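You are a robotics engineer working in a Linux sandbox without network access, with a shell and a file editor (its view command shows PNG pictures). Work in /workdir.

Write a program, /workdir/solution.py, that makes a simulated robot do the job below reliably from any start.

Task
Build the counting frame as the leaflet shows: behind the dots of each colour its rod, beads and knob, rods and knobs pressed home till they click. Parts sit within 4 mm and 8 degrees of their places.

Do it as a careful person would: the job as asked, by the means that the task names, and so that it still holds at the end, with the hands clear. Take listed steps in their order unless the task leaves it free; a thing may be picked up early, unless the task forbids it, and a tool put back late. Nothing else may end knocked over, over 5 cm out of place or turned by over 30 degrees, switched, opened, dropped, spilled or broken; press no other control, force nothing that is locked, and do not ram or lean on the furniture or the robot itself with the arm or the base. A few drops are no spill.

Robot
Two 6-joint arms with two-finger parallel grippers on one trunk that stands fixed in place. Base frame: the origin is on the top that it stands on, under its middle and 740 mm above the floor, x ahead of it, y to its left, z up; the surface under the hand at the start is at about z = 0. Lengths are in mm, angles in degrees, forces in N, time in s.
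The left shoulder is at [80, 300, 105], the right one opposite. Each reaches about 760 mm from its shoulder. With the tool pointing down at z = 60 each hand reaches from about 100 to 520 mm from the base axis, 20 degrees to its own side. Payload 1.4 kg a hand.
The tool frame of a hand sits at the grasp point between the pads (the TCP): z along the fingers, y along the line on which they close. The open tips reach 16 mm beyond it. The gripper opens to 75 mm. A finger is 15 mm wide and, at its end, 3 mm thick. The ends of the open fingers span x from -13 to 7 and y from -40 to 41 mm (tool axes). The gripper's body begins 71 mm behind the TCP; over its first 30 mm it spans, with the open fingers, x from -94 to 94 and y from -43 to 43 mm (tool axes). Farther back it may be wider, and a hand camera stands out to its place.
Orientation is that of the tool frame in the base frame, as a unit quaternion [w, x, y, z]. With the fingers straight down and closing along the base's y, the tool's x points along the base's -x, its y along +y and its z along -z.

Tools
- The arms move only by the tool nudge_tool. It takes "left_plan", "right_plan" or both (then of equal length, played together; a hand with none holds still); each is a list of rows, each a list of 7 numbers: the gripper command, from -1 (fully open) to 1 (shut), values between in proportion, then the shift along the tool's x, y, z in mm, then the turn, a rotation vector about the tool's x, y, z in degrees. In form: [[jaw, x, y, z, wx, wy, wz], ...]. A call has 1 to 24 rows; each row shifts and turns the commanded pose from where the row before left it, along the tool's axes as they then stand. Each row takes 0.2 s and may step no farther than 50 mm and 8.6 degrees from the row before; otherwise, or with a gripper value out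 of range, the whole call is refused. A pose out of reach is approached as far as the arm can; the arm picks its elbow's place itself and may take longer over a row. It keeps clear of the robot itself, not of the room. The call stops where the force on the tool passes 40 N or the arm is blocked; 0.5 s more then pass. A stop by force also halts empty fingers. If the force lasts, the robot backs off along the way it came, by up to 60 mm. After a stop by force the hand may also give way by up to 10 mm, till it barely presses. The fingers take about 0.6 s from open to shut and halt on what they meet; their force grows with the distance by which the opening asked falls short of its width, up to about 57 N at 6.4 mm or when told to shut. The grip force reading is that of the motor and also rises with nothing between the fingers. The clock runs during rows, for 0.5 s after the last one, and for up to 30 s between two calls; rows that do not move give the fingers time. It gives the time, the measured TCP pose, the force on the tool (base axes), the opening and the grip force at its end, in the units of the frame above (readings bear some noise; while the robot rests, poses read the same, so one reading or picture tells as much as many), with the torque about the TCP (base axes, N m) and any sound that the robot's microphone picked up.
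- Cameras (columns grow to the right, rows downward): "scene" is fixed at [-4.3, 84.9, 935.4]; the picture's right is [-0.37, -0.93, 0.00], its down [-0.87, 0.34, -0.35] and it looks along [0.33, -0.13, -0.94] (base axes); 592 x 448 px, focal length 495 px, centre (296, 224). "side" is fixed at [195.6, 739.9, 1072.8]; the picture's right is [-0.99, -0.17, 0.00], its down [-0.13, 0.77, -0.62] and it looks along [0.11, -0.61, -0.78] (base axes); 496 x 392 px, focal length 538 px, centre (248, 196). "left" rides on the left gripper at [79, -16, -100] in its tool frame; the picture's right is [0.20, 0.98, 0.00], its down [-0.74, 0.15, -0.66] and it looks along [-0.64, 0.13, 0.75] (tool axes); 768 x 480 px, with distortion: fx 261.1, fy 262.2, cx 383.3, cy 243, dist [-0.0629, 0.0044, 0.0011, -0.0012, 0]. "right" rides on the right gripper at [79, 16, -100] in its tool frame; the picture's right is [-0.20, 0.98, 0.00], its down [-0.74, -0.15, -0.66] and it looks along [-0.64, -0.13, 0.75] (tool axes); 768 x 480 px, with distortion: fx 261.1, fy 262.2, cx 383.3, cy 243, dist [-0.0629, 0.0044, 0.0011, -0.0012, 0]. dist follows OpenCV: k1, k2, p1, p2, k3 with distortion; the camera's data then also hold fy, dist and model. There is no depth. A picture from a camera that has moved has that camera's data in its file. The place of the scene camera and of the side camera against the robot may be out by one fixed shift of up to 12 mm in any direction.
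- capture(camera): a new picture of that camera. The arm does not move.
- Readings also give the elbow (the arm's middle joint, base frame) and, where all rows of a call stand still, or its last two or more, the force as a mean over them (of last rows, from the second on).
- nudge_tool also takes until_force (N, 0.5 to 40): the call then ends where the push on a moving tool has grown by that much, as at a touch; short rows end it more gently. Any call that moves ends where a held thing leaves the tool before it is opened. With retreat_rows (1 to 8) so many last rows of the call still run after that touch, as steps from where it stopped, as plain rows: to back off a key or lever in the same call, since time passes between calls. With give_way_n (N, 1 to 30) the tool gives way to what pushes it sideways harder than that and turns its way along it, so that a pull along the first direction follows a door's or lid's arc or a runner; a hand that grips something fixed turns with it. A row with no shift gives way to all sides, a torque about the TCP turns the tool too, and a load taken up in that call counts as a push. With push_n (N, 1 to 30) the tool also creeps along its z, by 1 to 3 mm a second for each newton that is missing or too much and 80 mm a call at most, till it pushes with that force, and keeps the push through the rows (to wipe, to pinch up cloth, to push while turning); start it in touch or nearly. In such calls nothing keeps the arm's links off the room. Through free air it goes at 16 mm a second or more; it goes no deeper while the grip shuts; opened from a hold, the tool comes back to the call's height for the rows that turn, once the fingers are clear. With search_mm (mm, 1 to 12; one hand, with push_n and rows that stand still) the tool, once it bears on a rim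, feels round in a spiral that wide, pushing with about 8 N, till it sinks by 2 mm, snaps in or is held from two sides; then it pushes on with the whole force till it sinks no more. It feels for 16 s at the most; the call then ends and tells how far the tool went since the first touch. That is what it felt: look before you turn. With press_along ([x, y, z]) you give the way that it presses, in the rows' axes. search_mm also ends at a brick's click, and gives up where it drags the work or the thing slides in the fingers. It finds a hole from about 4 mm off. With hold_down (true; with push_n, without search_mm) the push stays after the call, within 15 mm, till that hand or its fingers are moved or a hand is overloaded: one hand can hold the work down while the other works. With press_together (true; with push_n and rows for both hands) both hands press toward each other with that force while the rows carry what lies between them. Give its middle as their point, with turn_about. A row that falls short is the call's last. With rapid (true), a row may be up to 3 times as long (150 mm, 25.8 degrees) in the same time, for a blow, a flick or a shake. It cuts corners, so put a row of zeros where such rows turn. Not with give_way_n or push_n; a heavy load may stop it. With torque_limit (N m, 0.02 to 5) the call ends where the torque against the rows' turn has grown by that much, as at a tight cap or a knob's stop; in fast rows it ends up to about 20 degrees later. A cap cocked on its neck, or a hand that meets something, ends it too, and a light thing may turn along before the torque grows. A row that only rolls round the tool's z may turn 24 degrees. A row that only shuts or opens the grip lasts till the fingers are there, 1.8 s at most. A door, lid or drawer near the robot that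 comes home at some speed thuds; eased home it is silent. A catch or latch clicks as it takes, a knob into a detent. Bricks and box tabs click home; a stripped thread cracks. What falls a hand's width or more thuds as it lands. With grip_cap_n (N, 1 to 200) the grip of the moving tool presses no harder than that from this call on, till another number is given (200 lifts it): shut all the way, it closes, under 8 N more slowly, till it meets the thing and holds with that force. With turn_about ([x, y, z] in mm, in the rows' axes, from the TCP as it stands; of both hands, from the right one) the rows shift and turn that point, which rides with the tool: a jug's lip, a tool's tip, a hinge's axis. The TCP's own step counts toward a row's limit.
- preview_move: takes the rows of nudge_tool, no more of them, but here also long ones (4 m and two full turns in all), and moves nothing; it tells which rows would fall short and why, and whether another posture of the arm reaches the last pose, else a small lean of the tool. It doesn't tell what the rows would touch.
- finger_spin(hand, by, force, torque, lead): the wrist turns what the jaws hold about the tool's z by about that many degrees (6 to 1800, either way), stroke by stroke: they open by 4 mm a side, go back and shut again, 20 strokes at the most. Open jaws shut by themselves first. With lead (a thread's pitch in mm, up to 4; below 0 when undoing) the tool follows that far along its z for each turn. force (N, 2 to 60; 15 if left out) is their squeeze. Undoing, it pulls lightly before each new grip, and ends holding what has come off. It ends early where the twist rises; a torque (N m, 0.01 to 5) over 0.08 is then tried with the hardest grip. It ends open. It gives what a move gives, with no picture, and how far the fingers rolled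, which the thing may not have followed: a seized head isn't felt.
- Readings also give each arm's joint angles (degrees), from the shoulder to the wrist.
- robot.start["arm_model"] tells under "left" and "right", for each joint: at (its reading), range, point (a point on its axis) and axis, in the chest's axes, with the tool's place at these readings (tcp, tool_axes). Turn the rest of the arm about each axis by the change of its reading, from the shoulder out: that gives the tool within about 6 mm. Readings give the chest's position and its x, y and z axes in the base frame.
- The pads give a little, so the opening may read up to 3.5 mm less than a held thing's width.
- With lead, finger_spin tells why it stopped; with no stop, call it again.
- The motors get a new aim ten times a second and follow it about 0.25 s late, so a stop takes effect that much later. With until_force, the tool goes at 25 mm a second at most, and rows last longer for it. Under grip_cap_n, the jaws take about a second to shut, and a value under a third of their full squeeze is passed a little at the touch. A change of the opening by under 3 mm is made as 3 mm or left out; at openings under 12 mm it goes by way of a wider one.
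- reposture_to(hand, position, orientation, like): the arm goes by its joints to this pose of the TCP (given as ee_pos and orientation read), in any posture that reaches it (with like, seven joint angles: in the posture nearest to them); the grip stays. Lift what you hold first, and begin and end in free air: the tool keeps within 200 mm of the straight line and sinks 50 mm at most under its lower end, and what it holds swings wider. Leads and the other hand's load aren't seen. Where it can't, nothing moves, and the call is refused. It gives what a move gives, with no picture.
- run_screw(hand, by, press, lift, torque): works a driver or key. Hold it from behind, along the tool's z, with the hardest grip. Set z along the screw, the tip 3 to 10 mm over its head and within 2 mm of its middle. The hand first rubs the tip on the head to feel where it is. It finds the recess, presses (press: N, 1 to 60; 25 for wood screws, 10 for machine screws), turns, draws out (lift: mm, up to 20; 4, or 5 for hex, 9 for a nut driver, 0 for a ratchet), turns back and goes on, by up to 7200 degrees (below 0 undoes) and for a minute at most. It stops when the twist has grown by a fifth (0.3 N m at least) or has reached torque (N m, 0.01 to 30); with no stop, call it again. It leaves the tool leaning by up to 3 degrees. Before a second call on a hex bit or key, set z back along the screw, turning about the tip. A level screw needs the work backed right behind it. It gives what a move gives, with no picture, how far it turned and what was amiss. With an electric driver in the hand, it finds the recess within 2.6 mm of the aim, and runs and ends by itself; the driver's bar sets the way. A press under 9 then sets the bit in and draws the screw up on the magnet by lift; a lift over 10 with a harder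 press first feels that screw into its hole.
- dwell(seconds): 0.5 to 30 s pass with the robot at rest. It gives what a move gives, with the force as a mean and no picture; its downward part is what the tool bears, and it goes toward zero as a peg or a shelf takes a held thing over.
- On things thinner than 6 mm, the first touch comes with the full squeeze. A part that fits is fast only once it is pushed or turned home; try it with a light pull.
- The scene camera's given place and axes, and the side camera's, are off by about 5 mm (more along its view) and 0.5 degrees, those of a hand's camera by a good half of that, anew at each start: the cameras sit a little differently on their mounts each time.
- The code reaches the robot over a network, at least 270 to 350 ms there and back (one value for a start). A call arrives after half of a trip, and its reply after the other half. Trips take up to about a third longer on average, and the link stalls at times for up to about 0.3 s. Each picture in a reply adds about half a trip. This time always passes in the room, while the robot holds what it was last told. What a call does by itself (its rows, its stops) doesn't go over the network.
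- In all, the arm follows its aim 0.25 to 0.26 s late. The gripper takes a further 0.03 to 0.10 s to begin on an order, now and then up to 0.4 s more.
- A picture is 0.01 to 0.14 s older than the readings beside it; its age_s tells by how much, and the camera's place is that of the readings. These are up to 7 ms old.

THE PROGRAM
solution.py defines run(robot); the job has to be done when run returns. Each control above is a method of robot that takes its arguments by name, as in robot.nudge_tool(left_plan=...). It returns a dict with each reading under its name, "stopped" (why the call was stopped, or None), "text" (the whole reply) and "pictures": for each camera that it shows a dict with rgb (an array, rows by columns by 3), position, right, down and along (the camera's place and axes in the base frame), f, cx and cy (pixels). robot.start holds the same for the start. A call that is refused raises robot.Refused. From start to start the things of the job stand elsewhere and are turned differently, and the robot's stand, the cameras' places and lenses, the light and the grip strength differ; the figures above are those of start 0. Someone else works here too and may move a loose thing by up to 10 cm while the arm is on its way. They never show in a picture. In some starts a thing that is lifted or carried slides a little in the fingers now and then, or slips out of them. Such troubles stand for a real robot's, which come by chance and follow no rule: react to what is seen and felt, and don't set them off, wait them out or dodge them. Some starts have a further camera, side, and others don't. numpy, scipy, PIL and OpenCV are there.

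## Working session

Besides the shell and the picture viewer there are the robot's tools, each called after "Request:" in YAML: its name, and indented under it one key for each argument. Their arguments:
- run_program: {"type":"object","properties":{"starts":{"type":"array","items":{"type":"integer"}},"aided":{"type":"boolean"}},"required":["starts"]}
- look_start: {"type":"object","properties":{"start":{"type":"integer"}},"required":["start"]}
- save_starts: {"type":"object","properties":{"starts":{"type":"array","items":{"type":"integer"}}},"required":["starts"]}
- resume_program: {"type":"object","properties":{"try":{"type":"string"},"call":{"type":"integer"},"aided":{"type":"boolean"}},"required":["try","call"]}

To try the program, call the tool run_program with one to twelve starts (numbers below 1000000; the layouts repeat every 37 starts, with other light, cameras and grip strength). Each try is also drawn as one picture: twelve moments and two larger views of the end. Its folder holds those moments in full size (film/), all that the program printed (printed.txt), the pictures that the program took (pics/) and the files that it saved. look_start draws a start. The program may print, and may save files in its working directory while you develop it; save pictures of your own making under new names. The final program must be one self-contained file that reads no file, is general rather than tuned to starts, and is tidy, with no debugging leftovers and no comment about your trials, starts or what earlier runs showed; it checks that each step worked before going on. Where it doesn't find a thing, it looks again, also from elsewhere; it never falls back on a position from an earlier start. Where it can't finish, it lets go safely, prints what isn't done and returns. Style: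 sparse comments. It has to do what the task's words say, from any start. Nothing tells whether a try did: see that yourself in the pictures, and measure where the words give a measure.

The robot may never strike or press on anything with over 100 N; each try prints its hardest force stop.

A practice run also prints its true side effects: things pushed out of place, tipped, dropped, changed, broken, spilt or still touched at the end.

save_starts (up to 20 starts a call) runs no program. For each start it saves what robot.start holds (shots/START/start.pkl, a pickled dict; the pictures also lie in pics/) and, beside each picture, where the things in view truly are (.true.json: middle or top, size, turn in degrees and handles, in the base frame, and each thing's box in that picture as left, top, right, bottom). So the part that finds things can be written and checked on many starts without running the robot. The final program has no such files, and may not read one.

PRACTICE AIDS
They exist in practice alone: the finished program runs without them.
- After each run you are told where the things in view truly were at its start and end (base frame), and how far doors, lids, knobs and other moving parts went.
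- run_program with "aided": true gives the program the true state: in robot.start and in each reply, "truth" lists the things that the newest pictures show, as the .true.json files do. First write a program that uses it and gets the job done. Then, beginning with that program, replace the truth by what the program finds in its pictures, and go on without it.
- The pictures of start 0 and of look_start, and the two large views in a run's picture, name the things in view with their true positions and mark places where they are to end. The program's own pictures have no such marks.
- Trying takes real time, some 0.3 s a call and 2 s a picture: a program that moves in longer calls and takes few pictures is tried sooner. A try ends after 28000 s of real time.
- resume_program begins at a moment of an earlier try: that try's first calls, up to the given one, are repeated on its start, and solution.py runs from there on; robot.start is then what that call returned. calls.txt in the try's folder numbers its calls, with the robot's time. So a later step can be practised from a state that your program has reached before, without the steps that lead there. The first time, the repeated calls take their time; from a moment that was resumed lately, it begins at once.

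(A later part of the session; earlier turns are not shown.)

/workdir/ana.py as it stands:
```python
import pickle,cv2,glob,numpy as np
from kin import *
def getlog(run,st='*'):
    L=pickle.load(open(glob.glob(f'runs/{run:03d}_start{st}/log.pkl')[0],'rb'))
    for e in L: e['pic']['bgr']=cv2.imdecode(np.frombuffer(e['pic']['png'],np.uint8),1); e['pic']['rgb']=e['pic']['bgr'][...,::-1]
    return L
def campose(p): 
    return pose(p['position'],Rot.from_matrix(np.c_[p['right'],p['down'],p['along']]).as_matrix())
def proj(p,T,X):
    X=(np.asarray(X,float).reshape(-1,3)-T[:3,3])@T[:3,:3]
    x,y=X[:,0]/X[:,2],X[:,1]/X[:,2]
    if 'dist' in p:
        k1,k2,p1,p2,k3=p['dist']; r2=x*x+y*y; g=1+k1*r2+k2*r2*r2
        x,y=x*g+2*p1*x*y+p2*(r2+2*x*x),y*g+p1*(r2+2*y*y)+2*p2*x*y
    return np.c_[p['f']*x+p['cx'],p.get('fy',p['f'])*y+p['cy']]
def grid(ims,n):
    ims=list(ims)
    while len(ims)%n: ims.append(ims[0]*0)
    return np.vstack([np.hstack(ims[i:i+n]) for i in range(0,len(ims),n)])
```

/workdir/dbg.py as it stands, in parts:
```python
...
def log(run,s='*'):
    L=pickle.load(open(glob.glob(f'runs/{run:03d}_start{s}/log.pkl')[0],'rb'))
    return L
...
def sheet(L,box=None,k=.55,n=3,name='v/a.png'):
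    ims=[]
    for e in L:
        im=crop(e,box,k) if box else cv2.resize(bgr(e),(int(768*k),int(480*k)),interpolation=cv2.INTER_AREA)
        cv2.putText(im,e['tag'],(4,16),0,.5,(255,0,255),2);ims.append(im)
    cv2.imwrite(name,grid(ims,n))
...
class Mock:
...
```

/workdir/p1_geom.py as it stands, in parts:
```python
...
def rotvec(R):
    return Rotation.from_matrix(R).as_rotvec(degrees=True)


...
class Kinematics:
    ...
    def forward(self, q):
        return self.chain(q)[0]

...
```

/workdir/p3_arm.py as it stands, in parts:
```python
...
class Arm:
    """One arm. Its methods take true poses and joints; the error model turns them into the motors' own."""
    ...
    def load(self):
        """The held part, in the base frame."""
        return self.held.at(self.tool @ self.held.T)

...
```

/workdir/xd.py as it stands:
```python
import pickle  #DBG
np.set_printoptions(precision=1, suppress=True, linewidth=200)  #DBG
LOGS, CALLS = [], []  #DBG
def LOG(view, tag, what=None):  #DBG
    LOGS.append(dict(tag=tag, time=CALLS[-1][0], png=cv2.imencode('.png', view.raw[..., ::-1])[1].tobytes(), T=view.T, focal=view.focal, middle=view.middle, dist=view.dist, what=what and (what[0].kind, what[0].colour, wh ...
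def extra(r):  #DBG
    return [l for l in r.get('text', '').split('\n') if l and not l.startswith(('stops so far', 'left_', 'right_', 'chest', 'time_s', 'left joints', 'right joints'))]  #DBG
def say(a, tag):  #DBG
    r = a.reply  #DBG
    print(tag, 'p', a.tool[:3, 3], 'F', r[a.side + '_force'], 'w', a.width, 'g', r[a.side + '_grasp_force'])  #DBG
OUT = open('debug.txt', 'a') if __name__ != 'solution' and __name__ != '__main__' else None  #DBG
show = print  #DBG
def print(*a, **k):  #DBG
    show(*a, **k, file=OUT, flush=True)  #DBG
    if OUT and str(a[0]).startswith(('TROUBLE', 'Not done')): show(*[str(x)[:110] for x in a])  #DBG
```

```bash
cd /workdir && ls runs runs/021_start0 runs/022* | head -80; grep TRIAL runs/022*/debug.txt | cut -c1-220 | head -70
```

```text
runs:
003_start0
004_start0
005_start0
005_start17
005_start7
006_start13
007_start0
008_start0
008_start7
009_start0
009_start7
010_start0
011_start0
012_start0
013_start0
014_start0
015_start0
016_start0
017_start0
018_start0
018_start5
019_start0
020_start0
021_start0
021_start1
021_start2
022_start0
022_start1
022_start3

runs/021_start0:
calls.pkl
calls.txt
film
film.png
log.pkl
pics
printed.txt
shots.pkl
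solution.py

runs/022_start0:
calls.pkl
calls.txt
debug.txt
film
film.png
log.pkl
pics
printed.txt
shots.pkl
solution.py

runs/022_start1:
calls.pkl
calls.txt
debug.txt
film
film.png
log.pkl
pics
printed.txt
shots.pkl
solution.py

runs/022_start3:
calls.pkl
calls.txt
debug.txt
film
film.png
log.pkl
pics
printed.txt
shots.pkl
solution.py
runs/022_start0/debug.txt:TRIAL rod lean 0 way 1 da 0.0 ds 0.0 h [-0.2  1.1  5.8] p1 [-0.  -0.7  0.5] 0.2 p2 [-0.  -0.7  0.5] 0.2 p3 [-0.6  0.2 -7.2] 2.7 slip [ 0.6  0.1 -0. ] IN 
runs/022_start0/debug.txt:TRIAL rod lean 0 way 1 da 1.5 ds 0.0 h [ 3.3 -0.2  7.8] p1 [ 1.8 -1.4  1.9] 0.1 p2 [ 1.8 -1.4  1.9] 0.1 p3 [ 2.3 -1.8  1.8] 5.7 slip [0.  0.  0.1] -- 
runs/022_start0/debug.txt:TRIAL rod lean 0 way 1 da -1.5 ds 0.0 h [-2.1 -0.4  6.9] p1 [-1.2  0.5 -2.3] -0.7 p2 [-1.2  0.5 -2.3] -0.7 p3 [ -1.3   0.5 -10. ] 3.3 slip [-0.2 -0.   0.1] IN 
runs/022_start0/debug.txt:TRIAL rod lean 0 way 1 da 0.0 ds 1.0 h [1.5 1.4 6. ] p1 [ 1.3 -0.7  1.6] 1.6 p2 [ 1.3 -0.7  1.6] 1.6 p3 [ 0.8 -0.5  0.9] 5.1 slip [ 0.   0.1 -0.3] -- 
runs/022_start0/debug.txt:TRIAL rod lean 0 way 1 da 0.0 ds -1.0 h [-0.9 -1.   6.1] p1 [-0.2 -0.8  1.1] 0.2 p2 [-0.2 -0.8  1.1] 0.2 p3 [-0.9  0.2 -6.4] 2.9 slip [-0.1 -0.   0.4] IN 
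runs/022_start0/debug.txt:TRIAL rod lean 0 way 1 da 0.0 ds 2.0 h [-0.5  0.9  5.7] p1 [-0.1  2.   1. ] -0.3 p2 [-0.1  2.   1. ] -0.3 p3 [-0.8  0.7 -4.6] 1.5 slip [ 0.1 -0.1  0.2] -- 
runs/022_start0/debug.txt:TRIAL rod lean 0 way 1 da 0.0 ds -2.0 h [-0.2 -2.5  5.6] p1 [ 0.8 -0.4  1.6] 1.4 p2 [ 0.8 -0.4  1.6] 1.4 p3 [-1.   0.2 -4.6] 2.1 slip [ 0.2  0.1 -0.2] -- 
runs/022_start0/debug.txt:TRIAL rod lean 7 way -1 da 0.0 ds 0.0 h [ 3.8 -0.   6. ] p1 [ 4.7 -1.9  2.6] -1.1 p2 [ 4.7 -1.9  2.6] 5.0 p3 [ 5.1 -2.   2.5] 0.7 slip [-0.  -0.   0.2] -- 
runs/022_start0/debug.txt:TRIAL rod lean 7 way -1 da 1.5 ds 0.0 h [ 5.1 -0.1  5.5] p1 [ 6.1 -0.   2.5] -1.3 p2 [5.7 0.  2.5] 3.7 p3 [6.5 0.3 2.5] 3.6 slip [0.  0.  0.2] -- 
runs/022_start0/debug.txt:TRIAL rod lean 7 way -1 da -1.5 ds 0.0 h [ 2.3 -0.2  7.9] p1 [ 3.4 -1.6  2.7] -0.2 p2 [ 3.4 -1.6  2.7] 4.6 p3 [ 3.9 -1.6  2.6] 1.4 slip [-0.2 -0.1  1.4] -- 
runs/022_start0/debug.txt:TRIAL rod lean 7 way -1 da 0.0 ds 1.0 h [3.2 0.5 6.2] p1 [4.4 1.1 2.4] -0.5 p2 [4.4 1.2 2.4] 4.4 p3 [4.7 0.5 2.5] 3.0 slip [-0.3 -0.1  1.4] -- 
runs/022_start0/debug.txt:TRIAL rod lean 7 way -1 da 0.0 ds -1.0 h [ 3.7 -1.7  6.6] p1 [ 4.8 -1.6  2.6] -1.7 p2 [ 4.6 -1.5  2.6] 3.9 p3 [ 4.3 -0.2  2.7] 0.3 slip [-0.1 -0.   0.7] -- 
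runs/022_start0/debug.txt:TRIAL rod lean 7 way -1 da 0.0 ds 2.0 h [4.1 1.3 5.9] p1 [2.7 2.5 2.5] -0.6 p2 [2.7 2.5 2.4] 4.3 p3 [3.1 2.6 2.6] 0.5 slip [-0.  -0.   0.7] -- 
runs/022_start0/debug.txt:TRIAL rod lean 7 way -1 da 0.0 ds -2.0 h [ 4.7 -1.2  7.2] p1 [ 2.9 -1.4  2.5] 0.0 p2 [ 2.9 -1.4  2.6] 3.9 p3 [ 2.9 -1.4  2.7] -0.1 slip [ 0.1 -0.   0.3] -- 
runs/022_start0/debug.txt:TRIAL rod lean 7 way 1 da 0.0 ds 0.0 h [-3.5  0.4  7.2] p1 [-1.4 -0.4  0.5] -2.9 p2 [-0.9  0.2 -1.3] -2.1 p3 [-1.4  0.3 -9.7] 2.0 slip [-0.3 -0.1 -0.4] IN 
runs/022_start0/debug.txt:TRIAL rod lean 7 way 1 da 1.5 ds 0.0 h [-2.5  0.8  6.2] p1 [-1.9 -0.1  0.1] -1.9 p2 [-1.5  0.2 -2.5] -1.5 p3 [ -1.6   0.5 -11.9] 1.7 slip [-0.5 -0.1 -0.2] IN 
runs/022_start0/debug.txt:TRIAL rod lean 7 way 1 da -1.5 ds 0.0 h [-4.1  0.2  6.2] p1 [-4.6  0.1  1.7] -2.2 p2 [-1.1  0.2 -2.4] -2.1 p3 [ -1.    0.5 -11.1] 1.6 slip [ 0.1 -0.  -0.3] IN 
runs/022_start0/debug.txt:TRIAL rod lean 7 way 1 da 0.0 ds 1.0 h [-3.   0.8  6.7] p1 [-3.7  0.5  1.4] -1.0 p2 [-1.4  0.4 -3. ] -1.9 p3 [ -1.4   0.6 -10.9] 1.6 slip [-0.2 -0.1 -0.1] IN 
runs/022_start0/debug.txt:TRIAL rod lean 7 way 1 da 0.0 ds -1.0 h [-2.4  0.2  6.6] p1 [-5.7 -0.8  2.4] -0.3 p2 [-1.1 -0.5  1.3] 0.0 p3 [-1.6  0.3 -8.3] 2.5 slip [-0.4 -0.1  0.1] IN 
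runs/022_start0/debug.txt:TRIAL rod lean 7 way 1 da 0.0 ds 2.0 h [-3.1  3.8  6.9] p1 [-3.2  2.1  2.4] -1.6 p2 [-1.3  0.6 -2.3] -2.1 p3 [ -1.4   0.7 -11.3] 2.8 slip [-0.1 -0.1  0.5] IN 
runs/022_start0/debug.txt:TRIAL rod lean 7 way 1 da 0.0 ds -2.0 h [-3.2 -1.1  7.2] p1 [-4.5 -2.2  3.2] -1.5 p2 [-4.3 -2.2  3.2] 0.5 p3 [-3.4 -2.1  2.7] 5.9 slip [-0.  -0.1  0.1] -- 
runs/022_start0/debug.txt:TRIAL rod lean 0 way -1 da 0.0 ds 0.0 h [ 3.  -0.8  6.9] p1 [ 2.8 -0.6  3.1] 0.1 p2 [ 2.7 -0.5  3.1] 3.7 p3 [ 4.9 -0.5  2.9] 6.0 slip [-0.   0.   0.2] -- 
runs/022_start0/debug.txt:TRIAL rod lean 0 way -1 da 1.5 ds 0.0 h [3.9 0.1 7.5] p1 [3.4 0.2 3.2] 0.8 p2 [3.4 0.2 3.1] 4.2 p3 [5.5 0.3 2.9] 6.8 slip [ 0.  -0.   0.2] -- 
runs/022_start0/debug.txt:TRIAL rod lean 0 way -1 da -1.5 ds 0.0 h [-2.2 -0.1  3.7] p1 [2.2 0.2 2.5] 0.9 p2 [2.2 0.2 2.3] 4.4 p3 [2.2 0.1 2.2] 5.4 slip [-0.9 -0.1 -0.2] -- 
runs/022_start0/debug.txt:TRIAL rod lean 0 way -1 da 0.0 ds 1.0 h [3.2 0.8 6.8] p1 [2.7 0.8 3.2] 0.4 p2 [2.6 0.8 3.2] 5.1 p3 [5.6 0.8 2.9] 5.8 slip [ 0.1 -0.   0.1] -- 
runs/022_start0/debug.txt:TRIAL rod lean 0 way -1 da 0.0 ds -1.0 h [ 3.5 -3.6  7.4] p1 [ 1.8 -1.6  2.9] -0.8 p2 [ 1.7 -1.6  2.9] 6.5 p3 [ 3.  -1.6  2.9] 7.5 slip [ 0.2 -0.  -0.1] -- 
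runs/022_start0/debug.txt:TRIAL rod lean 0 way -1 da 0.0 ds 2.0 h [2.8 1.4 6.4] p1 [4.3 2.9 3.2] -0.7 p2 [4.2 3.  3.1] 2.3 p3 [6.8 3.1 2.9] 5.4 slip [-0.  -0.   0.1] -- 
runs/022_start0/debug.txt:TRIAL rod lean 0 way -1 da 0.0 ds -2.0 h [ 2.9 -2.4  6.3] p1 [ 3.1 -2.4  3.3] 0.3 p2 [ 3.  -2.3  3.2] 3.5 p3 [ 5.6 -2.   3. ] 6.6 slip [ 0.1 -0.1 -0. ] -- 
runs/022_start0/debug.txt:TRIAL rod lean 0 way 1 da 0.0 ds 0.0 h [-0.4  0.   6.8] p1 [-1.4  0.3 -3.3] -1.5 p2 [-1.4  0.3 -3.3] -1.5 p3 [ -1.6   0.6 -10.6] 2.3 slip [ 0.   0.  -0.2] IN 
runs/022_start0/debug.txt:TRIAL rod lean 0 way 1 da 1.5 ds 0.0 h [2.4 0.  7.5] p1 [4.  0.2 3.2] 1.4 p2 [4.  0.2 3.2] 1.4 p3 [4.  0.2 3. ] 6.3 slip [ 0.  -0.   0.3] -- 
runs/022_start0/debug.txt:TRIAL rod lean 0 way 1 da -1.5 ds 0.0 h [-4.1  0.3  7.1] p1 [-2.2  0.3 -1.4] -0.2 p2 [-2.2  0.3 -1.4] -0.2 p3 [-2.4  0.3 -9.1] 2.7 slip [-0.3 -0.  -0. ] IN 
runs/022_start0/debug.txt:TRIAL rod lean 0 way 1 da 0.0 ds 1.0 h [1.3 0.9 6.2] p1 [2.4 0.4 3.2] 1.6 p2 [2.4 0.4 3.2] 1.6 p3 [2.7 0.4 3.1] 6.4 slip [ 0.  -0.   0.1] -- 
runs/022_start0/debug.txt:TRIAL rod lean 0 way 1 da 0.0 ds -1.0 h [-2.8  0.   6. ] p1 [-0.2 -0.9  2.3] 0.4 p2 [-0.2 -0.9  2.3] 0.4 p3 [-1.8  0.6 -5.4] 1.7 slip [-0.5 -0.  -0.2] IN 
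runs/022_start0/debug.txt:TRIAL rod lean 0 way 1 da 0.0 ds 2.0 h [-0.   1.6  6.9] p1 [2.4 1.2 3.1] 0.8 p2 [2.4 1.2 3.1] 0.8 p3 [2.4 1.2 2.9] 5.3 slip [-0.1 -0.1  0. ] -- 
runs/022_start0/debug.txt:TRIAL rod lean 0 way 1 da 0.0 ds -2.0 h [-0.1 -1.2  7. ] p1 [-1.  -0.8  1.6] -0.2 p2 [-1.  -0.8  1.6] -0.2 p3 [-1.4  0.4 -3.7] 2.0 slip [ 0.5  0.2 -0.3] -- 
runs/022_start0/debug.txt:TRIAL rod lean 7 way -1 da 0.0 ds 0.0 h [ 4.6 -0.3  7. ] p1 [ 4.1 -0.3  3. ] 0.9 p2 [ 4.1 -0.3  3. ] 2.8 p3 [4.4 0.  3.2] 1.4 slip [ 0.2 -0.   0.3] -- 
runs/022_start0/debug.txt:TRIAL rod lean 7 way -1 da 1.5 ds 0.0 h [ 5.1 -0.3  7.1] p1 [ 5.9 -0.8  3. ] -1.8 p2 [ 5.9 -0.7  3. ] 4.6 p3 [ 5.6 -0.8  3.1] 1.1 slip [ 0.1 -0.   0.2] -- 
runs/022_start0/debug.txt:TRIAL rod lean 7 way -1 da -1.5 ds 0.0 h [3.2 0.4 5.6] p1 [ 2.7 -0.   2.9] -0.4 p2 [ 2.7 -0.1  2.8] 4.6 p3 [ 3.1 -0.1  3.1] 2.4 slip [ 0.1 -0.   0.1] -- 
runs/022_start0/debug.txt:TRIAL rod lean 7 way -1 da 0.0 ds 1.0 h [4.1 0.9 5. ] p1 [2.3 0.9 2.5] -0.1 p2 [2.2 0.9 2.5] 2.5 p3 [2.7 0.9 2.9] 2.6 slip [ 0.1 -0.   0.1] -- 
runs/022_start0/debug.txt:TRIAL rod lean 7 way -1 da 0.0 ds -1.0 h [ 3.1 -0.4  6.4] p1 [ 5.1 -1.1  2.9] 0.1 p2 [ 5.1 -1.1  2.8] 4.7 p3 [ 5.2 -0.7  3. ] 0.8 slip [ 0.1 -0.   0.1] -- 
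runs/022_start0/debug.txt:TRIAL rod lean 7 way -1 da 0.0 ds 2.0 h [5.4 2.6 7.8] p1 [1.9 1.6 2.6] -1.1 p2 [2.  1.6 2.6] 6.4 p3 [2.5 1.6 3. ] 1.1 slip [0.2 0.1 0.1] -- 
runs/022_start0/debug.txt:TRIAL rod lean 7 way -1 da 0.0 ds -2.0 h [ 4.9 -2.1  6.4] p1 [ 3.3 -2.   2.8] 0.1 p2 [ 3.3 -2.   2.8] 3.6 p3 [ 3.6 -1.9  3. ] 1.3 slip [ 0.1 -0.   0.1] -- 
runs/022_start0/debug.txt:TRIAL rod lean 7 way 1 da 0.0 ds 0.0 h [-3.3 -1.1  7.3] p1 [-2.3  0.4  0.6] -1.2 p2 [-1.4  0.5 -1.5] -2.6 p3 [-1.7  0.6 -9.5] 2.4 slip [-0.2 -0.1  0.1] IN 
runs/022_start0/debug.txt:TRIAL rod lean 7 way 1 da 1.5 ds 0.0 h [-2.9 -0.7  5.8] p1 [-2.2  0.4  0.2] -2.3 p2 [-1.6  0.3 -0.7] -2.2 p3 [-1.9  0.7 -8.2] 2.5 slip [-0.5 -0.1  0.2] IN 
runs/022_start0/debug.txt:TRIAL rod lean 7 way 1 da -1.5 ds 0.0 h [-5.7 -0.7  6.4] p1 [-4.  -0.6  2.5] -1.4 p2 [-1.1  0.2 -0.4] -3.7 p3 [-1.6  0.4 -9. ] 2.3 slip [-0.1 -0.1  0.1] IN 
runs/022_start0/debug.txt:TRIAL rod lean 7 way 1 da 0.0 ds 1.0 h [-3.5  0.2  5.8] p1 [-2.   0.4  0.2] -1.6 p2 [-2.4  0.4 -2.4] -2.9 p3 [-2.3  0.5 -9.4] 1.5 slip [-1.  -0.1  0.4] IN 
runs/022_start0/debug.txt:TRIAL rod lean 7 way 1 da 0.0 ds -1.0 h [-3.4 -0.8  6.9] p1 [-1.7 -0.1  1.2] -0.9 p2 [-1.5  0.2 -1.1] -2.7 p3 [-1.9  0.5 -9.6] 1.8 slip [-0.3 -0.1  0.1] IN 
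runs/022_start0/debug.txt:TRIAL rod lean 7 way 1 da 0.0 ds 2.0 h [-3.7  3.6  6.4] p1 [-2.1  3.8  3.5] -0.4 p2 [-1.8  3.7  3.5] -1.2 p3 [-1.6  3.7  2.8] 5.5 slip [ 0.1 -0.   0. ] -- 
runs/022_start0/debug.txt:TRIAL rod lean 7 way 1 da 0.0 ds -2.0 h [-3.7 -2.2  6.2] p1 [-3.7 -2.3  3.4] -0.6 p2 [-3.5 -2.4  3.3] -0.4 p3 [-3.5 -2.   2.8] 6.0 slip [ 0.3 -0.  -0.1] -- 
runs/022_start0/debug.txt:TRIAL rod lean 0 way -1 da 0.0 ds 0.0 h [2.3 0.1 6.5] p1 [ 2.  -0.7  3.1] -1.0 p2 [ 2.  -0.7  3. ] 3.9 p3 [ 4.2 -0.7  2.8] 4.9 slip [-0.   0.  -0.1] -- 
runs/022_start0/debug.txt:TRIAL rod lean 0 way -1 da 1.5 ds 0.0 h [3.9 0.  7. ] p1 [4.  0.2 3.1] 1.2 p2 [4.1 0.3 3. ] 4.8 p3 [7.1 1.4 2.8] 6.2 slip [ 0.1 -0.  -0.1] -- 
runs/022_start0/debug.txt:TRIAL rod lean 0 way -1 da -1.5 ds 0.0 h [ 1.2 -0.7  7. ] p1 [1.8 0.3 3.1] 3.1 p2 [1.7 0.3 3. ] 3.0 p3 [3.4 0.4 2.8] 4.7 slip [ 0.1  0.  -0.3] -- 
runs/022_start0/debug.txt:TRIAL rod lean 0 way -1 da 0.0 ds 1.0 h [2.1 0.6 7.6] p1 [4.4 0.8 3.4] 1.3 p2 [4.4 0.9 3.3] 3.5 p3 [7.7 1.2 3. ] 5.5 slip [-0.1 -0.1  0.2] -- 
runs/022_start0/debug.txt:TRIAL rod lean 0 way -1 da 0.0 ds -1.0 h [ 2.2 -1.7  6.6] p1 [ 1.5 -1.3  3.1] 0.9 p2 [ 1.5 -1.3  3. ] 5.8 p3 [ 2.5 -1.4  2.9] 7.3 slip [ 0.2  0.  -0.2] -- 
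runs/022_start0/debug.txt:TRIAL rod lean 0 way -1 da 0.0 ds 2.0 h [2.2 2.3 6.1] p1 [2.6 2.1 3.3] 0.7 p2 [2.6 2.1 3.2] 4.6 p3 [4.1 2.2 3. ] 4.9 slip [ 0.  -0.   0.1] -- 
runs/022_start0/debug.txt:TRIAL rod lean 0 way -1 da 0.0 ds -2.0 h [ 3.  -2.   5.8] p1 [ 2.9 -1.9  3.1] -0.1 p2 [ 2.9 -1.9  3. ] 3.7 p3 [ 5.3 -1.8  2.8] 4.9 slip [ 0.   0.  -0.4] -- 
runs/022_start0/debug.txt:TRIAL rod lean 0 way 1 da 0.0 ds 0.0 h [-3.4  0.1  4.8] p1 [-1.7  0.3 -4.4] -1.9 p2 [-1.7  0.3 -4.4] -1.9 p3 [ -1.8   0.3 -12.2] 3.0 slip [ 0.1  0.1 -0.3] IN 
runs/022_start0/debug.txt:TRIAL rod lean 0 way 1 da 1.5 ds 0.0 h [2.1 0.2 6.8] p1 [3.1 0.1 2.8] 0.0 p2 [3.1 0.1 2.8] 0.0 p3 [ 3.9 -0.3  2.5] 6.7 slip [ 0.1 -0.  -0.2] -- 
runs/022_start0/debug.txt:TRIAL rod lean 0 way 1 da -1.5 ds 0.0 h [-4.4  0.4  6.1] p1 [-1.5  0.  -0.6] -1.2 p2 [-1.5  0.  -0.6] -1.2 p3 [-1.5  0.3 -8.4] 2.7 slip [-0.2 -0.   0.3] IN 
runs/022_start0/debug.txt:TRIAL rod lean 0 way 1 da 0.0 ds 1.0 h [0.6 0.8 7.1] p1 [1.4 2.  2.9] 1.5 p2 [1.4 2.  2.9] 1.5 p3 [1.4 2.  2.6] 6.9 slip [ 0.1 -0.  -0.2] -- 
runs/022_start0/debug.txt:TRIAL rod lean 0 way 1 da 0.0 ds -1.0 h [-0.2 -1.2  6. ] p1 [ 1.3 -0.9  2.9] 0.0 p2 [ 1.3 -0.9  2.9] 0.0 p3 [ 1.2 -0.6  2.6] 6.0 slip [ 0. -0. -0.] -- 
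runs/022_start0/debug.txt:TRIAL rod lean 0 way 1 da 0.0 ds 2.0 h [-1.7  2.9  6.7] p1 [0.8 0.4 2.2] -0.2 p2 [0.8 0.4 2.2] -0.2 p3 [0.7 0.3 2. ] 5.5 slip [ 0.  -0.   0.2] -- 
runs/022_start0/debug.txt:TRIAL rod lean 0 way 1 da 0.0 ds -2.0 h [ 0.6 -2.7  6.4] p1 [ 1.2 -2.   2.9] 0.6 p2 [ 1.2 -2.   2.9] 0.6 p3 [ 1.1 -1.8  2.6] 5.8 slip [ 0.  -0.  -0.1] -- 
runs/022_start0/debug.txt:TRIAL rod lean 7 way -1 da 0.0 ds 0.0 h [4.5 0.1 6.6] p1 [ 3.  -0.1  2.2] 0.0 p2 [ 2.9 -0.1  2.3] 3.6 p3 [ 3.1 -0.1  2.7] 1.1 slip [ 0.2  0.  -0.1] -- 
runs/022_start0/debug.txt:TRIAL rod lean 7 way -1 da 1.5 ds 0.0 h [4.7 0.1 6.1] p1 [5.2 0.3 2.2] 0.3 p2 [5.2 0.3 2.1] 2.8 p3 [5.5 0.3 2.3] 0.2 slip [ 0.1  0.1 -0.1] -- 
runs/022_start0/debug.txt:TRIAL rod lean 7 way -1 da -1.5 ds 0.0 h [ 1.2 -0.6  5.8] p1 [ 3.  -0.8  2.2] -0.6 p2 [ 2.7 -0.7  2.1] 2.6 p3 [ 2.9 -1.1  2.4] 1.5 slip [ 0.1  0.  -0. ] -- 
runs/022_start0/debug.txt:TRIAL rod lean 7 way -1 da 0.0 ds 1.0 h [4.5 1.  6.5] p1 [2.8 1.  2.1] 0.2 p2 [2.7 1.1 2.1] 5.1 p3 [3.  0.9 2.4] 1.7 slip [ 0.2  0.1 -0.2] -- 
runs/022_start0/debug.txt:TRIAL rod lean 7 way -1 da 0.0 ds -1.0 h [ 3.5 -1.5  4.8] p1 [ 2.7 -1.5  1.9] 1.2 p2 [ 2.1 -1.5  1.8] 3.9 p3 [ 2.4 -1.3  2.3] 1.9 slip [ 0.2 -0.  -0.3] -- 
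runs/022_start0/debug.txt:TRIAL rod lean 7 way -1 da 0.0 ds 2.0 h [3.8 1.1 7.2] p1 [3.5 1.2 2. ] 0.0 p2 [3.4 1.3 2.1] 3.9 p3 [3.8 1.2 2.3] 0.6 slip [-0.   0.   0.1] -- 
runs/022_start0/debug.txt:TRIAL rod lean 7 way -1 da 0.0 ds -2.0 h [ 3.7 -1.4  5.8] p1 [ 2.7 -1.9  1.9] 0.6 p2 [ 2.7 -1.9  2. ] 5.4 p3 [ 2.8 -0.5  2.3] 6.1 slip [ 0.2  0.1 -0.3] -- 
```

View /workdir/start0/pics/000_scene.png

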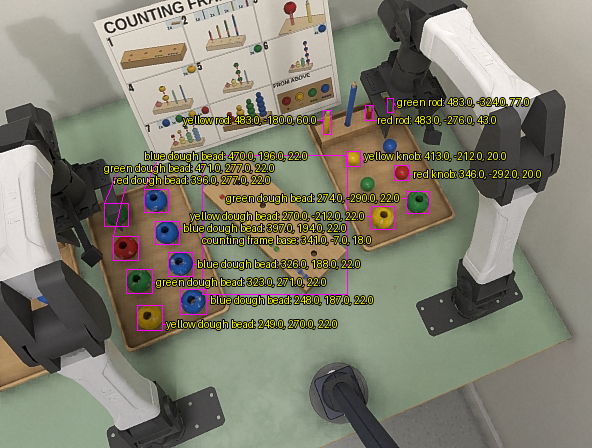

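```bash
cd /workdir && grep -v "^  peg\|seen\|held" runs/021_start0/printed.txt | cut -c1-150 | awk 'NR<60 || /knob/ {print; next} f' | head -90; echo ......; sed -n '/== red knob/,$p' runs/021_start0/printed.txt | cut -c1-140 | head -150
```

```text
left 136 5 right 123 10 board [-9.6  0.8  0.6] res [0.7 1.7 2.5 1.  1.2 1.4 1.9 1.1 2.4 2.7]
stock 18 [] rest [('green rod', 0.8), ('yellow knob', 0.4), ('red knob', 0.4)] [ 372.6 -440.   533.2]
right 188 5 left 191 10 board [1.  1.8 0.2] res [1.6 2.2 3.1 2.2 2.7 1.5 2.3 3.2 3.3 3.6 2.1 2.1 0.9 1.1 1.2 2.3 0.6 2.4 1.9 0.4]
== blue rod right burden 0 tilt 20  291.7 [ 496.3 -217.2    9. ]
shut [ 41.8  -0.  111.1] p [ 493.5 -218.9  128.9] F [-5.2, -1.3, -0.2] w 10.7 g 56.9
  hover [-1.5 -1.5 13.2]
  hover [-0.1  0.   5.7]
  tap 0 along/side/z [ 2.2 -0.1 -5.8] aim 0.0 F -0.8 IN
  press 5 p [260.3 -46.5 141.6] F [0.0, 1.0, 4.3] w 10.7 g 57.3
   !! 347.4 ['heard: snap']
  press 9 p [258.1 -48.5 141.9] F [-0.4, 1.7, 10.4] w 10.7 g 57.7
  home [-2.5 -2.2  1.3]
== green rod right burden 0 tilt 15  351.5 [ 498.2 -314.4    9. ]
shut [26.8  0.2 81.7] p [ 498.1 -315.4   96. ] F [3.7, 0.0, 0.2] w 10.5 g 57.1
  hover [ 0.7  0.6 13.6]
  hover [0.8 2.9 7.6]
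  tap 0 along/side/z [-3.3 -1.6  0.8] aim 0.0 F 1.4 
  tap 1 along/side/z [ 2.8  0.1 -5.8] aim 1.0 F -0.9 IN
  press 5 p [322.6 -17.7 103.4] F [1.7, 0.7, 4.8] w 10.5 g 56.7
  press 9 p [323.7 -16.5 105.5] F [-0.1, -1.4, 8.7] w 10.7 g 57.2
   !! 416.3 ['heard: snap']
  press 13 p [324.6 -15.9 106.4] F [0.1, 0.4, 12.6] w 10.7 g 57.5
  home [1.3 1.5 0.2]
== yellow rod right burden 0 tilt 15  420.4 [ 495.6 -169.3    9. ]
shut [13.7 -0.1 49.5] p [ 494.5 -170.4   59.9] F [-2.4, -0.7, -0.2] w 10.5 g 56.8
  hover [-2.  -0.9 15.1]
  hover [ 0.  -1.2  6.1]
  tap 0 along/side/z [ 0.3  0.4 -1.4] aim 0.0 F 0.1 
  tap 1 along/side/z [3.3 0.2 0.7] aim 1.0 F -0.2 
  tap 2 along/side/z [-3.5  0.2  0.6] aim -1.0 F 2.5 
  tap 3 along/side/z [-0.2 -0.4 -0.5] aim 2.0 F -0.4 
  tap 4 along/side/z [ 3.  -0.2 -4.4] aim -2.0 F 1.4 IN
  press 5 p [383.6   8.7  70.4] F [3.3, 4.2, 4.8] w 10.5 g 57.0
  press 9 p [384.3   9.3  72.1] F [2.5, 3.1, 9.7] w 10.5 g 57.6
   !! 498.4 ['heard: snap']
  press 13 p [385.7  10.7  73.5] F [2.4, 2.0, 11.1] w 10.5 g 57.3
  home [ 1.5  2.8 -0.7]
== red rod right burden 2 tilt 20  502.6 [ 497.5 -268.3    9. ]
shut [18.7  0.3 43.4] p [ 497.9 -268.3   56.2] F [-0.4, 1.6, 0.4] w 10.5 g 56.9
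  hover [-2.2 -3.  14.8]
  hover [0.7 1.9 9.1]
  tap 0 along/side/z [ 1.8  0.  -2.7] aim 0.0 F 4.2 
  tap 1 along/side/z [ 3.5 -0.2 -4.3] aim 1.0 F 0.4 IN
  press 5 p [451.   41.4  69.7] F [-1.4, -0.4, 3.0] w 10.5 g 57.3
  press 9 p [450.5  40.5  69.6] F [0.9, 1.4, 9.3] w 10.5 g 57.4
  press 13 p [451.9  41.7  73.2] F [0.1, 0.3, 14.7] w 10.5 g 56.9
  press 17 p [452.3  42.1  74.6] F [1.0, 1.0, 18.8] w 10.5 g 56.5
   !! 574.2 ['heard: snap']
  press 22 p [452.8  42.2  74.8] F [-3.7, -2.2, 21.7] w 10.5 g 56.4
  home [ 2.1  3.1 -2.3]
== red bead left burden 4 tilt 20  579.0 [395.6 286.5  22. ]
shut [ 0.7 -0.2  1.8] p [391.3 283.5  25.1] F [-0.2, -0.4, 1.6] w 37.4 g 4.8
  hover [-1.8 -0.  14.4]
  hover [ 0.5 -0.9  6.9]
  down [-2.7 -0.2  5.5] p [445.3  37.6  61.3] F [0.9, -1.2, 3.2] w 37.5 g 4.9
== yellow bead right burden 7 tilt 20  633.7 [ 281.7 -205.7   22. ]
shut [-0.1 -0.4  1.7] p [ 278.  -207.    26.4] F [0.0, -0.2, 2.1] w 37.8 g 3.3
  hover [ 0.   0.2 15.2]
  hover [0.2 1.7 5.6]
== red knob right burden 7 tilt 25  1188.9 [ 358.8 -283.8   19.6]
== yellow knob right burden 6 tilt 20  1285.6 [ 425.1 -204.1   19.6]
TROUBLE the yellow knob is not where it was 1298.0 156
stock 3 [] rest [('green rod', 0.5), ('red knob', 0.3)] [  90.1 -440.   533.2]
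== yellow knob right burden 7 tilt 20  1359.9 [ 401.2 -241.8   19.6]
TROUBLE the yellow knob does not sit in the hand as it should 1548.8 218
stock 3 [('yellow knob', 0.3)] rest [('red knob', 0.3)] [ 613.8 -440.   583.1]
== green knob right burden 5 tilt 20  1755.4 [ 356.4 -209.5   19.6]
== blue knob right burden 7 tilt 25  1810.0 [ 418.7 -287.6   19.6]
TROUBLE the blue knob does not find its way in 2046.4 340
stock 0 [] rest [('red knob', 0.4)] [  83.6 -440.   583.1]
TROUBLE the blue knob does not find its way in 2324.4 412
......
== red knob right burden 7 tilt 25  1188.9 [ 358.8 -283.8   19.6]
  seen [-4.1 -1.7  2. ] 0.98 1.0 
  seen [-1.2  0.5  0.9] 0.88 1.0 
  seen [ 0.   0.4 -0.4] 0.83 1.0 
shut [2.  0.2 3. ] p [ 354.  -284.8   25.3] F [2.2, 0.5, 3.2] w 27.9 g 57.3
  held [-0.2  0.5  0.2] 1.0426168146539401e-10
  peg [ 0.7 -0.5  0. ] 1.0 1.0 board 54.0 61.0
  peg [-0.2 -1.4  0. ] 18.0 20.0 board 55.0 57.0
  hover [-1.9  1.3 15.7]
  peg [ 0.2 -0.7  0. ] 9.0 10.0 board 46.0 51.0
  hover [-1.2  0.9  3.8]
  peg [ 0.4 -0.8  0. ] 7.0 8.0 board 46.0 51.0
  tap 0 along/side/z [1.7 0.6 1.1] aim 0.0 F 3.6 
  peg [ 0.3 -0.7  0. ] 7.0 8.0 board 51.0 56.0
  peg [ 0.2 -0.7  0. ] 8.0 10.0 board 47.0 52.0
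  tap 1 along/side/z [ 3.  -0.1  1.3] aim 1.0 F 1.3 
  peg [-0.2 -1.3 -0. ] 19.0 20.0 board 51.0 55.0
  peg [ 0.5 -0.7  0. ] 2.0 2.0 board 48.0 53.0
  tap 2 along/side/z [-4.  -1.1  0.4] aim -1.0 F 4.5 
  peg [ 0.6 -1.1  0. ] 9.0 10.0 board 56.0 62.0
  peg [ 0.3 -0.7  0. ] 9.0 10.0 board 52.0 56.0
  tap 3 along/side/z [6.  0.6 0.6] aim 2.0 F 0.7 
  peg [-0.4 -1.4 -0. ] 19.0 20.0 board 55.0 63.0
  peg [ 0.  0. -0.] 0.0 0.0 board 24.0 62.0
  tap 4 along/side/z [-7.2  0.2 -5.8] aim -2.0 F 1.1 IN
  press 5 p [448.4  36.   99. ] F [-3.6, -2.2, 0.8] w 27.9 g 56.9
  press 9 p [448.7  35.8  99.2] F [-0.7, 0.4, 7.7] w 27.9 g 57.3
  press 13 p [449.1  36.3 100.7] F [-4.5, -2.2, 8.6] w 27.9 g 57.1
  press 17 p [449.2  36.3 102.1] F [-0.1, 0.4, 15.7] w 27.9 g 56.9
   !! 1280.7 ['heard: snap']
  press 22 p [449.8  36.5 104. ] F [-3.7, -1.8, 19.4] w 27.9 g 57.1
  home [-5.4 -6.3 -4.6]
== yellow knob right burden 6 tilt 20  1285.6 [ 425.1 -204.1   19.6]
TROUBLE the yellow knob is not where it was 1298.0 156
stock 3 [] rest [('green rod', 0.5), ('red knob', 0.3)] [  90.1 -440.   533.2]
== yellow knob right burden 7 tilt 20  1359.9 [ 401.2 -241.8   19.6]
  seen [-0.2  3.5  1.7] 1.0 1.0 
  seen [-0.4  1.4  0.7] 0.88 1.0 
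  seen [0.  1.2 0.3] 0.79 1.0 
  seen [-0.3  0.5 -0.1] 0.83 1.0 
  seen [ 0.1 -0.4 -0.2] 0.85 1.0 
shut [ 0.7 -0.1  2.9] p [ 400.  -235.1   24.9] F [3.5, 0.4, 0.5] w 27.6 g 57.2
  held [-0.7  0.4  1.4] 6.739379122803749e-10
  peg [-0. -0.  0.] 0.0 0.0 board 69.0 76.0
  peg [-0.4  0.1  0. ] 6.0 20.0 board 65.0 66.0
  hover [-2.1 -0.8 17.6]
  peg [-0.5 -0.   0. ] 6.0 10.0 board 56.0 56.0
  hover [1.3 0.7 4.6]
  peg [-0.7  0.2  0. ] 6.0 6.0 board 54.0 54.0
  tap 0 along/side/z [-0.9 -1.1  2.4] aim 0.0 F 3.8 
  peg [-0.7  0.1  0. ] 6.0 12.0 board 54.0 54.0
  peg [-0.4  0.1  0. ] 6.0 8.0 board 52.0 52.0
  tap 1 along/side/z [2.4 0.4 1.2] aim 1.0 F 4.0 
  peg [-0.5 -0.   0. ] 6.0 10.0 board 54.0 54.0
  peg [-0.6 -0.   0. ] 4.0 4.0 board 53.0 53.0
  tap 2 along/side/z [-2.9  0.5  2.4] aim -1.0 F -1.1 
  peg [-0.4 -0.1  0. ] 6.0 8.0 board 53.0 54.0
  peg [-0.5  0.   0. ] 5.0 10.0 board 56.0 57.0
  tap 3 along/side/z [3.  0.4 1.2] aim 2.0 F 3.8 
  peg [-0.4 -0.1  0. ] 6.0 14.0 board 56.0 56.0
  peg [-0.5  0.1  0. ] 4.0 5.0 board 58.0 58.0
  tap 4 along/side/z [-2.5 -0.3  2.2] aim -2.0 F 0.7 
  peg [-0.6 -0.1  0. ] 6.0 10.0 board 55.0 56.0
  peg [-0.6 -0.1  0. ] 6.0 6.0 board 55.0 55.0
  tap 5 along/side/z [0.6 0.6 1.5] aim 0.5 F 1.0 
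  peg [-0.5  0.1  0. ] 5.0 10.0 board 57.0 57.0
  peg [-0.6 -0.1  0. ] 5.0 6.0 board 55.0 56.0
  tap 6 along/side/z [-0.4 -0.2  1.6] aim -0.5 F 2.0 
  peg [-0.6 -0.1  0. ] 7.0 14.0 board 62.0 62.0
  peg [-0.5 -0.   0. ] 6.0 8.0 board 57.0 57.0
  tap 7 along/side/z [2.5 0.4 0.9] aim 1.5 F 1.2 
  peg [-0.5  0.1  0. ] 6.0 18.0 board 62.0 62.0
  peg [ 0.  0. -0.] 0.0 0.0 board 56.0 56.0
  tap 8 along/side/z [-3.5 -0.6  0.1] aim -1.5 F 2.6 
  peg [-0.3 -0.1  0. ] 5.0 6.0 board 56.0 57.0
  peg [-0.3  0.2  0. ] 5.0 8.0 board 65.0 66.0
  tap 9 along/side/z [3.  1.  0.8] aim 3.0 F -0.3 
  peg [-0.3  0.1  0. ] 5.0 10.0 board 68.0 68.0
  peg [-0.5 -0.   0. ] 5.0 5.0 board 61.0 62.0
  tap 10 along/side/z [-0.6  0.1  1.1] aim 0.0 F 3.0 
  peg [-0.5 -0.2  0. ] 6.0 10.0 board 66.0 66.0
  peg [-0.6 -0.2  0. ] 4.0 4.0 board 64.0 65.0
  tap 11 along/side/z [-0.4  0.2  1.1] aim 1.0 F 1.0 
  peg [-0.3 -0.   0. ] 7.0 10.0 board 68.0 69.0
  peg [-0.6  0.5  0. ] 1.0 2.0 board 65.0 66.0
  tap 12 along/side/z [-1.6  0.4  0.2] aim -1.0 F 0.0 
  peg [-0.5 -0.2  0. ] 7.0 10.0 board 69.0 69.0
  peg [-0.4 -0.2  0. ] 8.0 8.0 board 67.0 68.0
  tap 13 along/side/z [ 2.7 -0.1  0.8] aim 2.0 F 0.6 
  peg [-0.5 -0.1  0. ] 7.0 14.0 board 73.0 74.0
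  peg [ 0. -0. -0.] 0.0 0.0 board 68.0 69.0
  tap 14 along/side/z [-1.5 -0.3 -1.2] aim -2.0 F 0.1 
  peg [-0.4 -0.3  0. ] 9.0 10.0 board 70.0 71.0
  peg [-0.4 -0.2  0. ] 4.0 4.0 board 71.0 73.0
  tap 15 along/side/z [ 1.  -0.4 -0.2] aim 0.5 F -1.3 
  peg [0.3 0.5 0. ] 10.0 14.0 board 75.0 77.0
  peg [-0.4  0.3  0. ] 1.0 2.0 board 70.0 72.0
  tap 16 along/side/z [ 0.5 -0.4 -0.3] aim -0.5 F -2.0 
  peg [-0.3 -0.2  0. ] 9.0 10.0 board 76.0 79.0
  peg [-0.3 -0.1 -0. ] 5.0 5.0 board 71.0 75.0
  tap 17 along/side/z [ 1.9 -0.2  0.2] aim 1.5 F -1.7 
  peg [0.7 0.8 0. ] 13.0 20.0 board 90.0 94.0
  peg [-0.2 -0.1 -0. ] 9.0 10.0 board 73.0 75.0
  tap 18 along/side/z [ 2.6 -0.3  3.6] aim -1.5 F 0.8 
  peg [0.3 0.4 0. ] 11.0 18.0 board 91.0 97.0
  peg [-0.1 -0.   0. ] 9.0 10.0 board 72.0 74.0
  tap 19 along/side/z [ 4.3 -0.3  2.1] aim 3.0 F 1.4 
  peg [-0.2 -0.   0. ] 9.0 10.0 board 81.0 84.0
  peg [-0.  0. -0.] 0.0 0.0 board 77.0 78.0
  tap 20 along/side/z [-4.  -0.3  1.8] aim 0.0 F 7.9 
  peg [-0. -0.  0.] 0.0 0.0 board 79.0 80.0
  peg [-0.  0. -0.] 0.0 0.0 board 75.0 76.0
  tap 21 along/side/z [-1.6  0.  -1.9] aim 1.0 F 1.5 
  peg [-0.4 -0.   0. ] 3.0 4.0 board 76.0 82.0
TROUBLE the yellow knob does not sit in the hand as it should 1548.8 218
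stock 3 [('yellow knob', 0.3)] rest [('red knob', 0.3)] [ 613.8 -440.   583.1]
  peg [ 0. -0.  0.] 0.0 0.0 board 69.0 74.0
  peg [ 0. -0.  0.] 8.0 20.0 board 71.0 71.0
  hover [ 1.2  0.7 17. ]
  peg [-0.5 -0.   0. ] 6.0 10.0 board 55.0 55.0
  hover [1.1 1.3 4.9]
  peg [-0.3 -0.   0. ] 5.0 5.0 board 52.0 53.0
  tap 0 along/side/z [-1.4  0.5  1.7] aim 0.0 F -0.4 
  peg [-0.2 -0.3  0. ] 6.0 8.0 board 53.0 55.0
  peg [-0.  -0.1  0. ] 5.0 6.0 board 56.0 56.0
  tap 1 along/side/z [0.5 0.1 1. ] aim 1.0 F 4.8 
  peg [-0.1 -0.2  0. ] 5.0 10.0 board 51.0 52.0
  peg [-0.4 -0.1  0. ] 3.0 3.0 board 55.0 55.0
  tap 2 along/side/z [-1.8 -0.8  0.5] aim -1.0 F -0.7 
  peg [ 0.3 -0.5  0. ] 6.0 7.0 board 52.0 54.0
  peg [-0.3 -0.1  0. ] 6.0 6.0 board 54.0 54.0
  tap 3 along/side/z [1.9 0.2 0. ] aim 2.0 F 2.8 
  peg [-0.1 -0.3  0. ] 5.0 10.0 board 54.0 54.0
  peg [-0.  0.  0.] 0.0 0.0 board 55.0 55.0
  tap 4 along/side/z [-2.7  0.5 -0.4] aim -2.0 F 2.8 
  peg [ 0.1 -0.4  0. ] 4.0 4.0 board 53.0 55.0
  peg [-0.2 -0.2  0. ] 6.0 6.0 board 54.0 55.0
  tap 5 along/side/z [ 1.8 -0.2  0.2] aim 0.5 F 4.6 
  peg [-0.4 -0.2  0. ] 5.0 10.0 board 55.0 55.0
  peg [-0.7  0.   0. ] 4.0 5.0 board 51.0 51.0
  tap 6 along/side/z [ 0.1 -0.7  0.3] aim -0.5 F 4.9 
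  peg [-0.4  0.1  0. ] 6.0 8.0 board 55.0 55.0
  peg [-0.2 -0.1  0. ] 5.0 6.0 board 53.0 53.0
  tap 7 along/side/z [1.5 0.6 0.2] aim 1.5 F 1.6 
  peg [-0.3 -0.1  0. ] 5.0 10.0 board 56.0 57.0
  peg [0. 0. 0.] 0.0 0.0 board 54.0 54.0
  tap 8 along/side/z [-3.9 -0.3 -2.6] aim -1.5 F 0.9 
  peg [0. 0. 0.] 0.0 0.0 board 53.0 53.0
  peg [-0.4 -0.2  0. ] 6.0 10.0 board 52.0 53.0
  tap 9 along/side/z [ 4.7 -0.6  0.2] aim 3.0 F 2.8 
```

```bash
cd /workdir && cat > t9.py <<'E'
from dbg import *
L=log(21,0)
idx=[i for i,e in enumerate(L) if 'held' in e['tag'] and 'knob' in e['tag']]
print(idx[:5],len(idx))
sel=[idx[i] for i in (1,2,3,4,14,15,16,17,-130,-100,-60,-3) if -len(idx)<=i<len(idx)]
print(sel)
sheet([L[i] for i in sel],box=(280,170,520,370),k=1.7,n=4)
E
python3 t9.py
```

```text
(no output)
```

View /workdir/v/a.png

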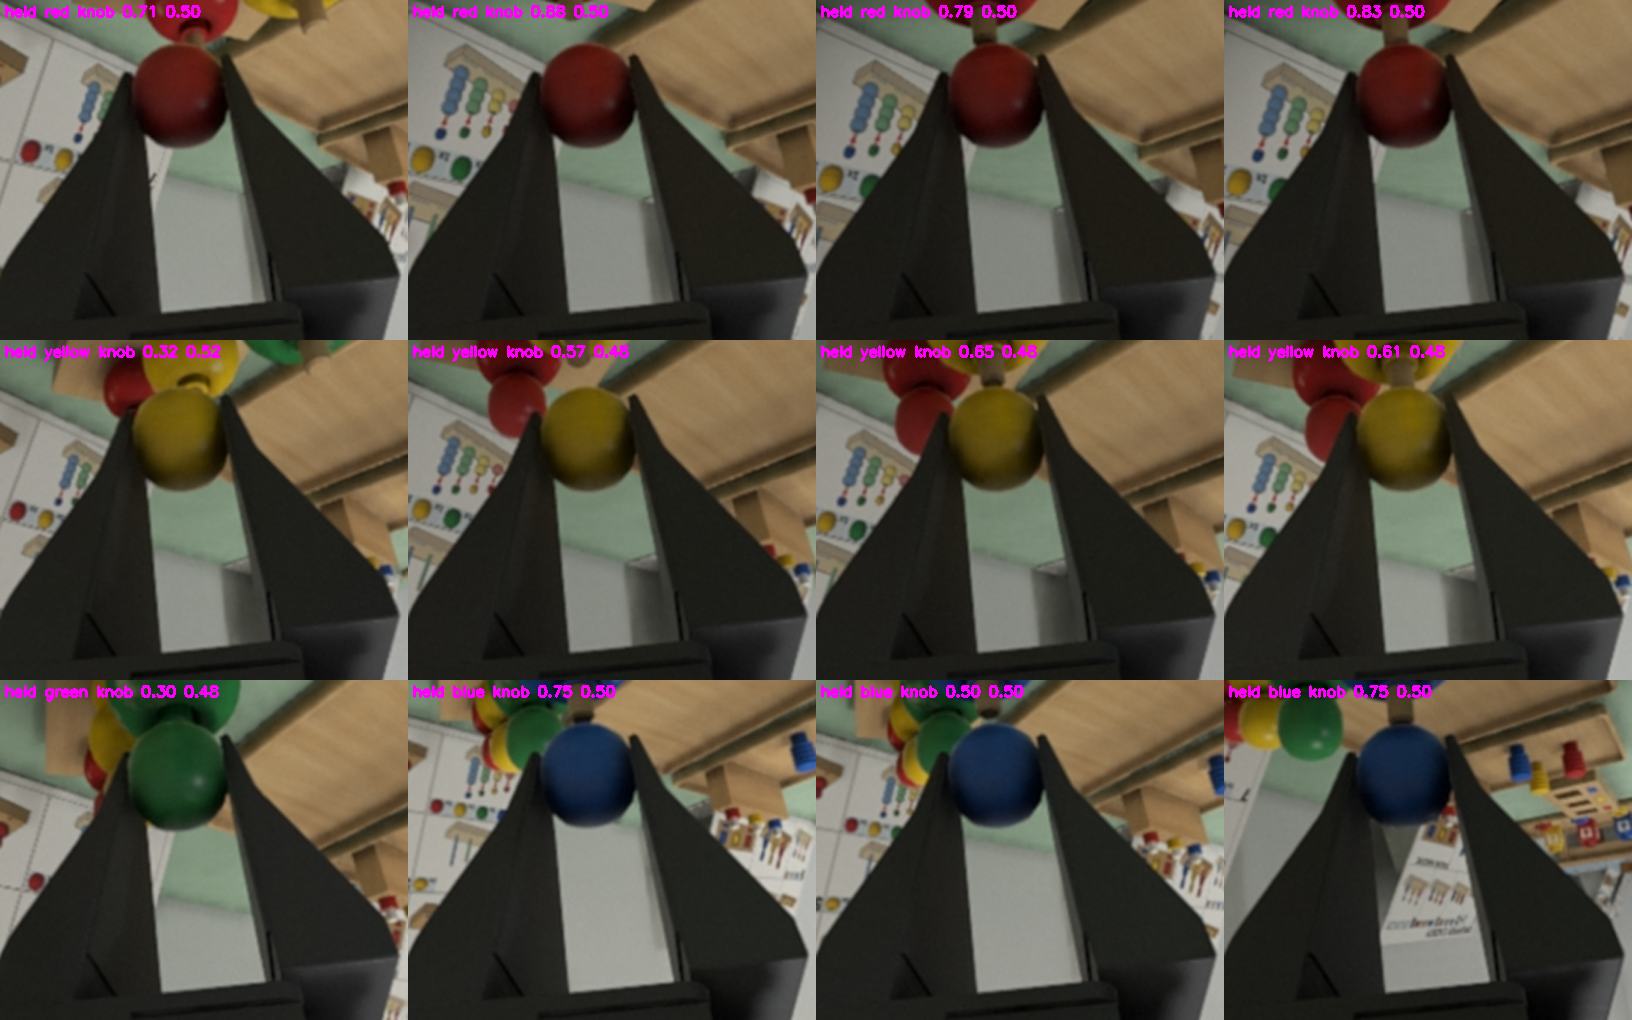

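```bash
cd /workdir && cat > t10.py <<'E'
from dbg import *
import sys
np.set_printoptions(precision=2,suppress=True,linewidth=220)
def full_jac(kin,q):
    T=kin.forward(q);Ts=kin.forward(q+0.01*np.eye(6))
    Jv=(Ts[:,:3,3]-T[:3,3])/1000/np.radians(.01)
    Jw=np.radians(rotvec(Ts[:,:3,:3]@T[:3,:3].T))/np.radians(.01)
    return np.c_[Jv,Jw]
run,s=int(sys.argv[1]),int(sys.argv[2])
C=pickle.load(open(f'runs/{run:03d}_start{s}/calls.pkl','rb'))
m=Mock(s);arms={a:Arm(m,a) for a in('left','right')}
rows=[]
for c in C:
    t,side,op,w,g,F,p,ex,read,M,sent=c
    if sent is None: continue
    tau=-full_jac(arms[side].kin,read)@np.r_[F,M]
    d=np.degrees(tau/Arm.STIFFNESS)
    rows.append((t,side,sent-read,d,F,read))
a,b,st=int(sys.argv[3]),int(sys.argv[4]),int(sys.argv[5])
for r in rows[a:b:st]: print('%6.1f'%r[0],r[1][0],r[2],r[3],r[2]-r[3],np.round(r[5][1:4]))
E
python3 t10.py 22 0 0 420 6
```

```text
(no output)
```

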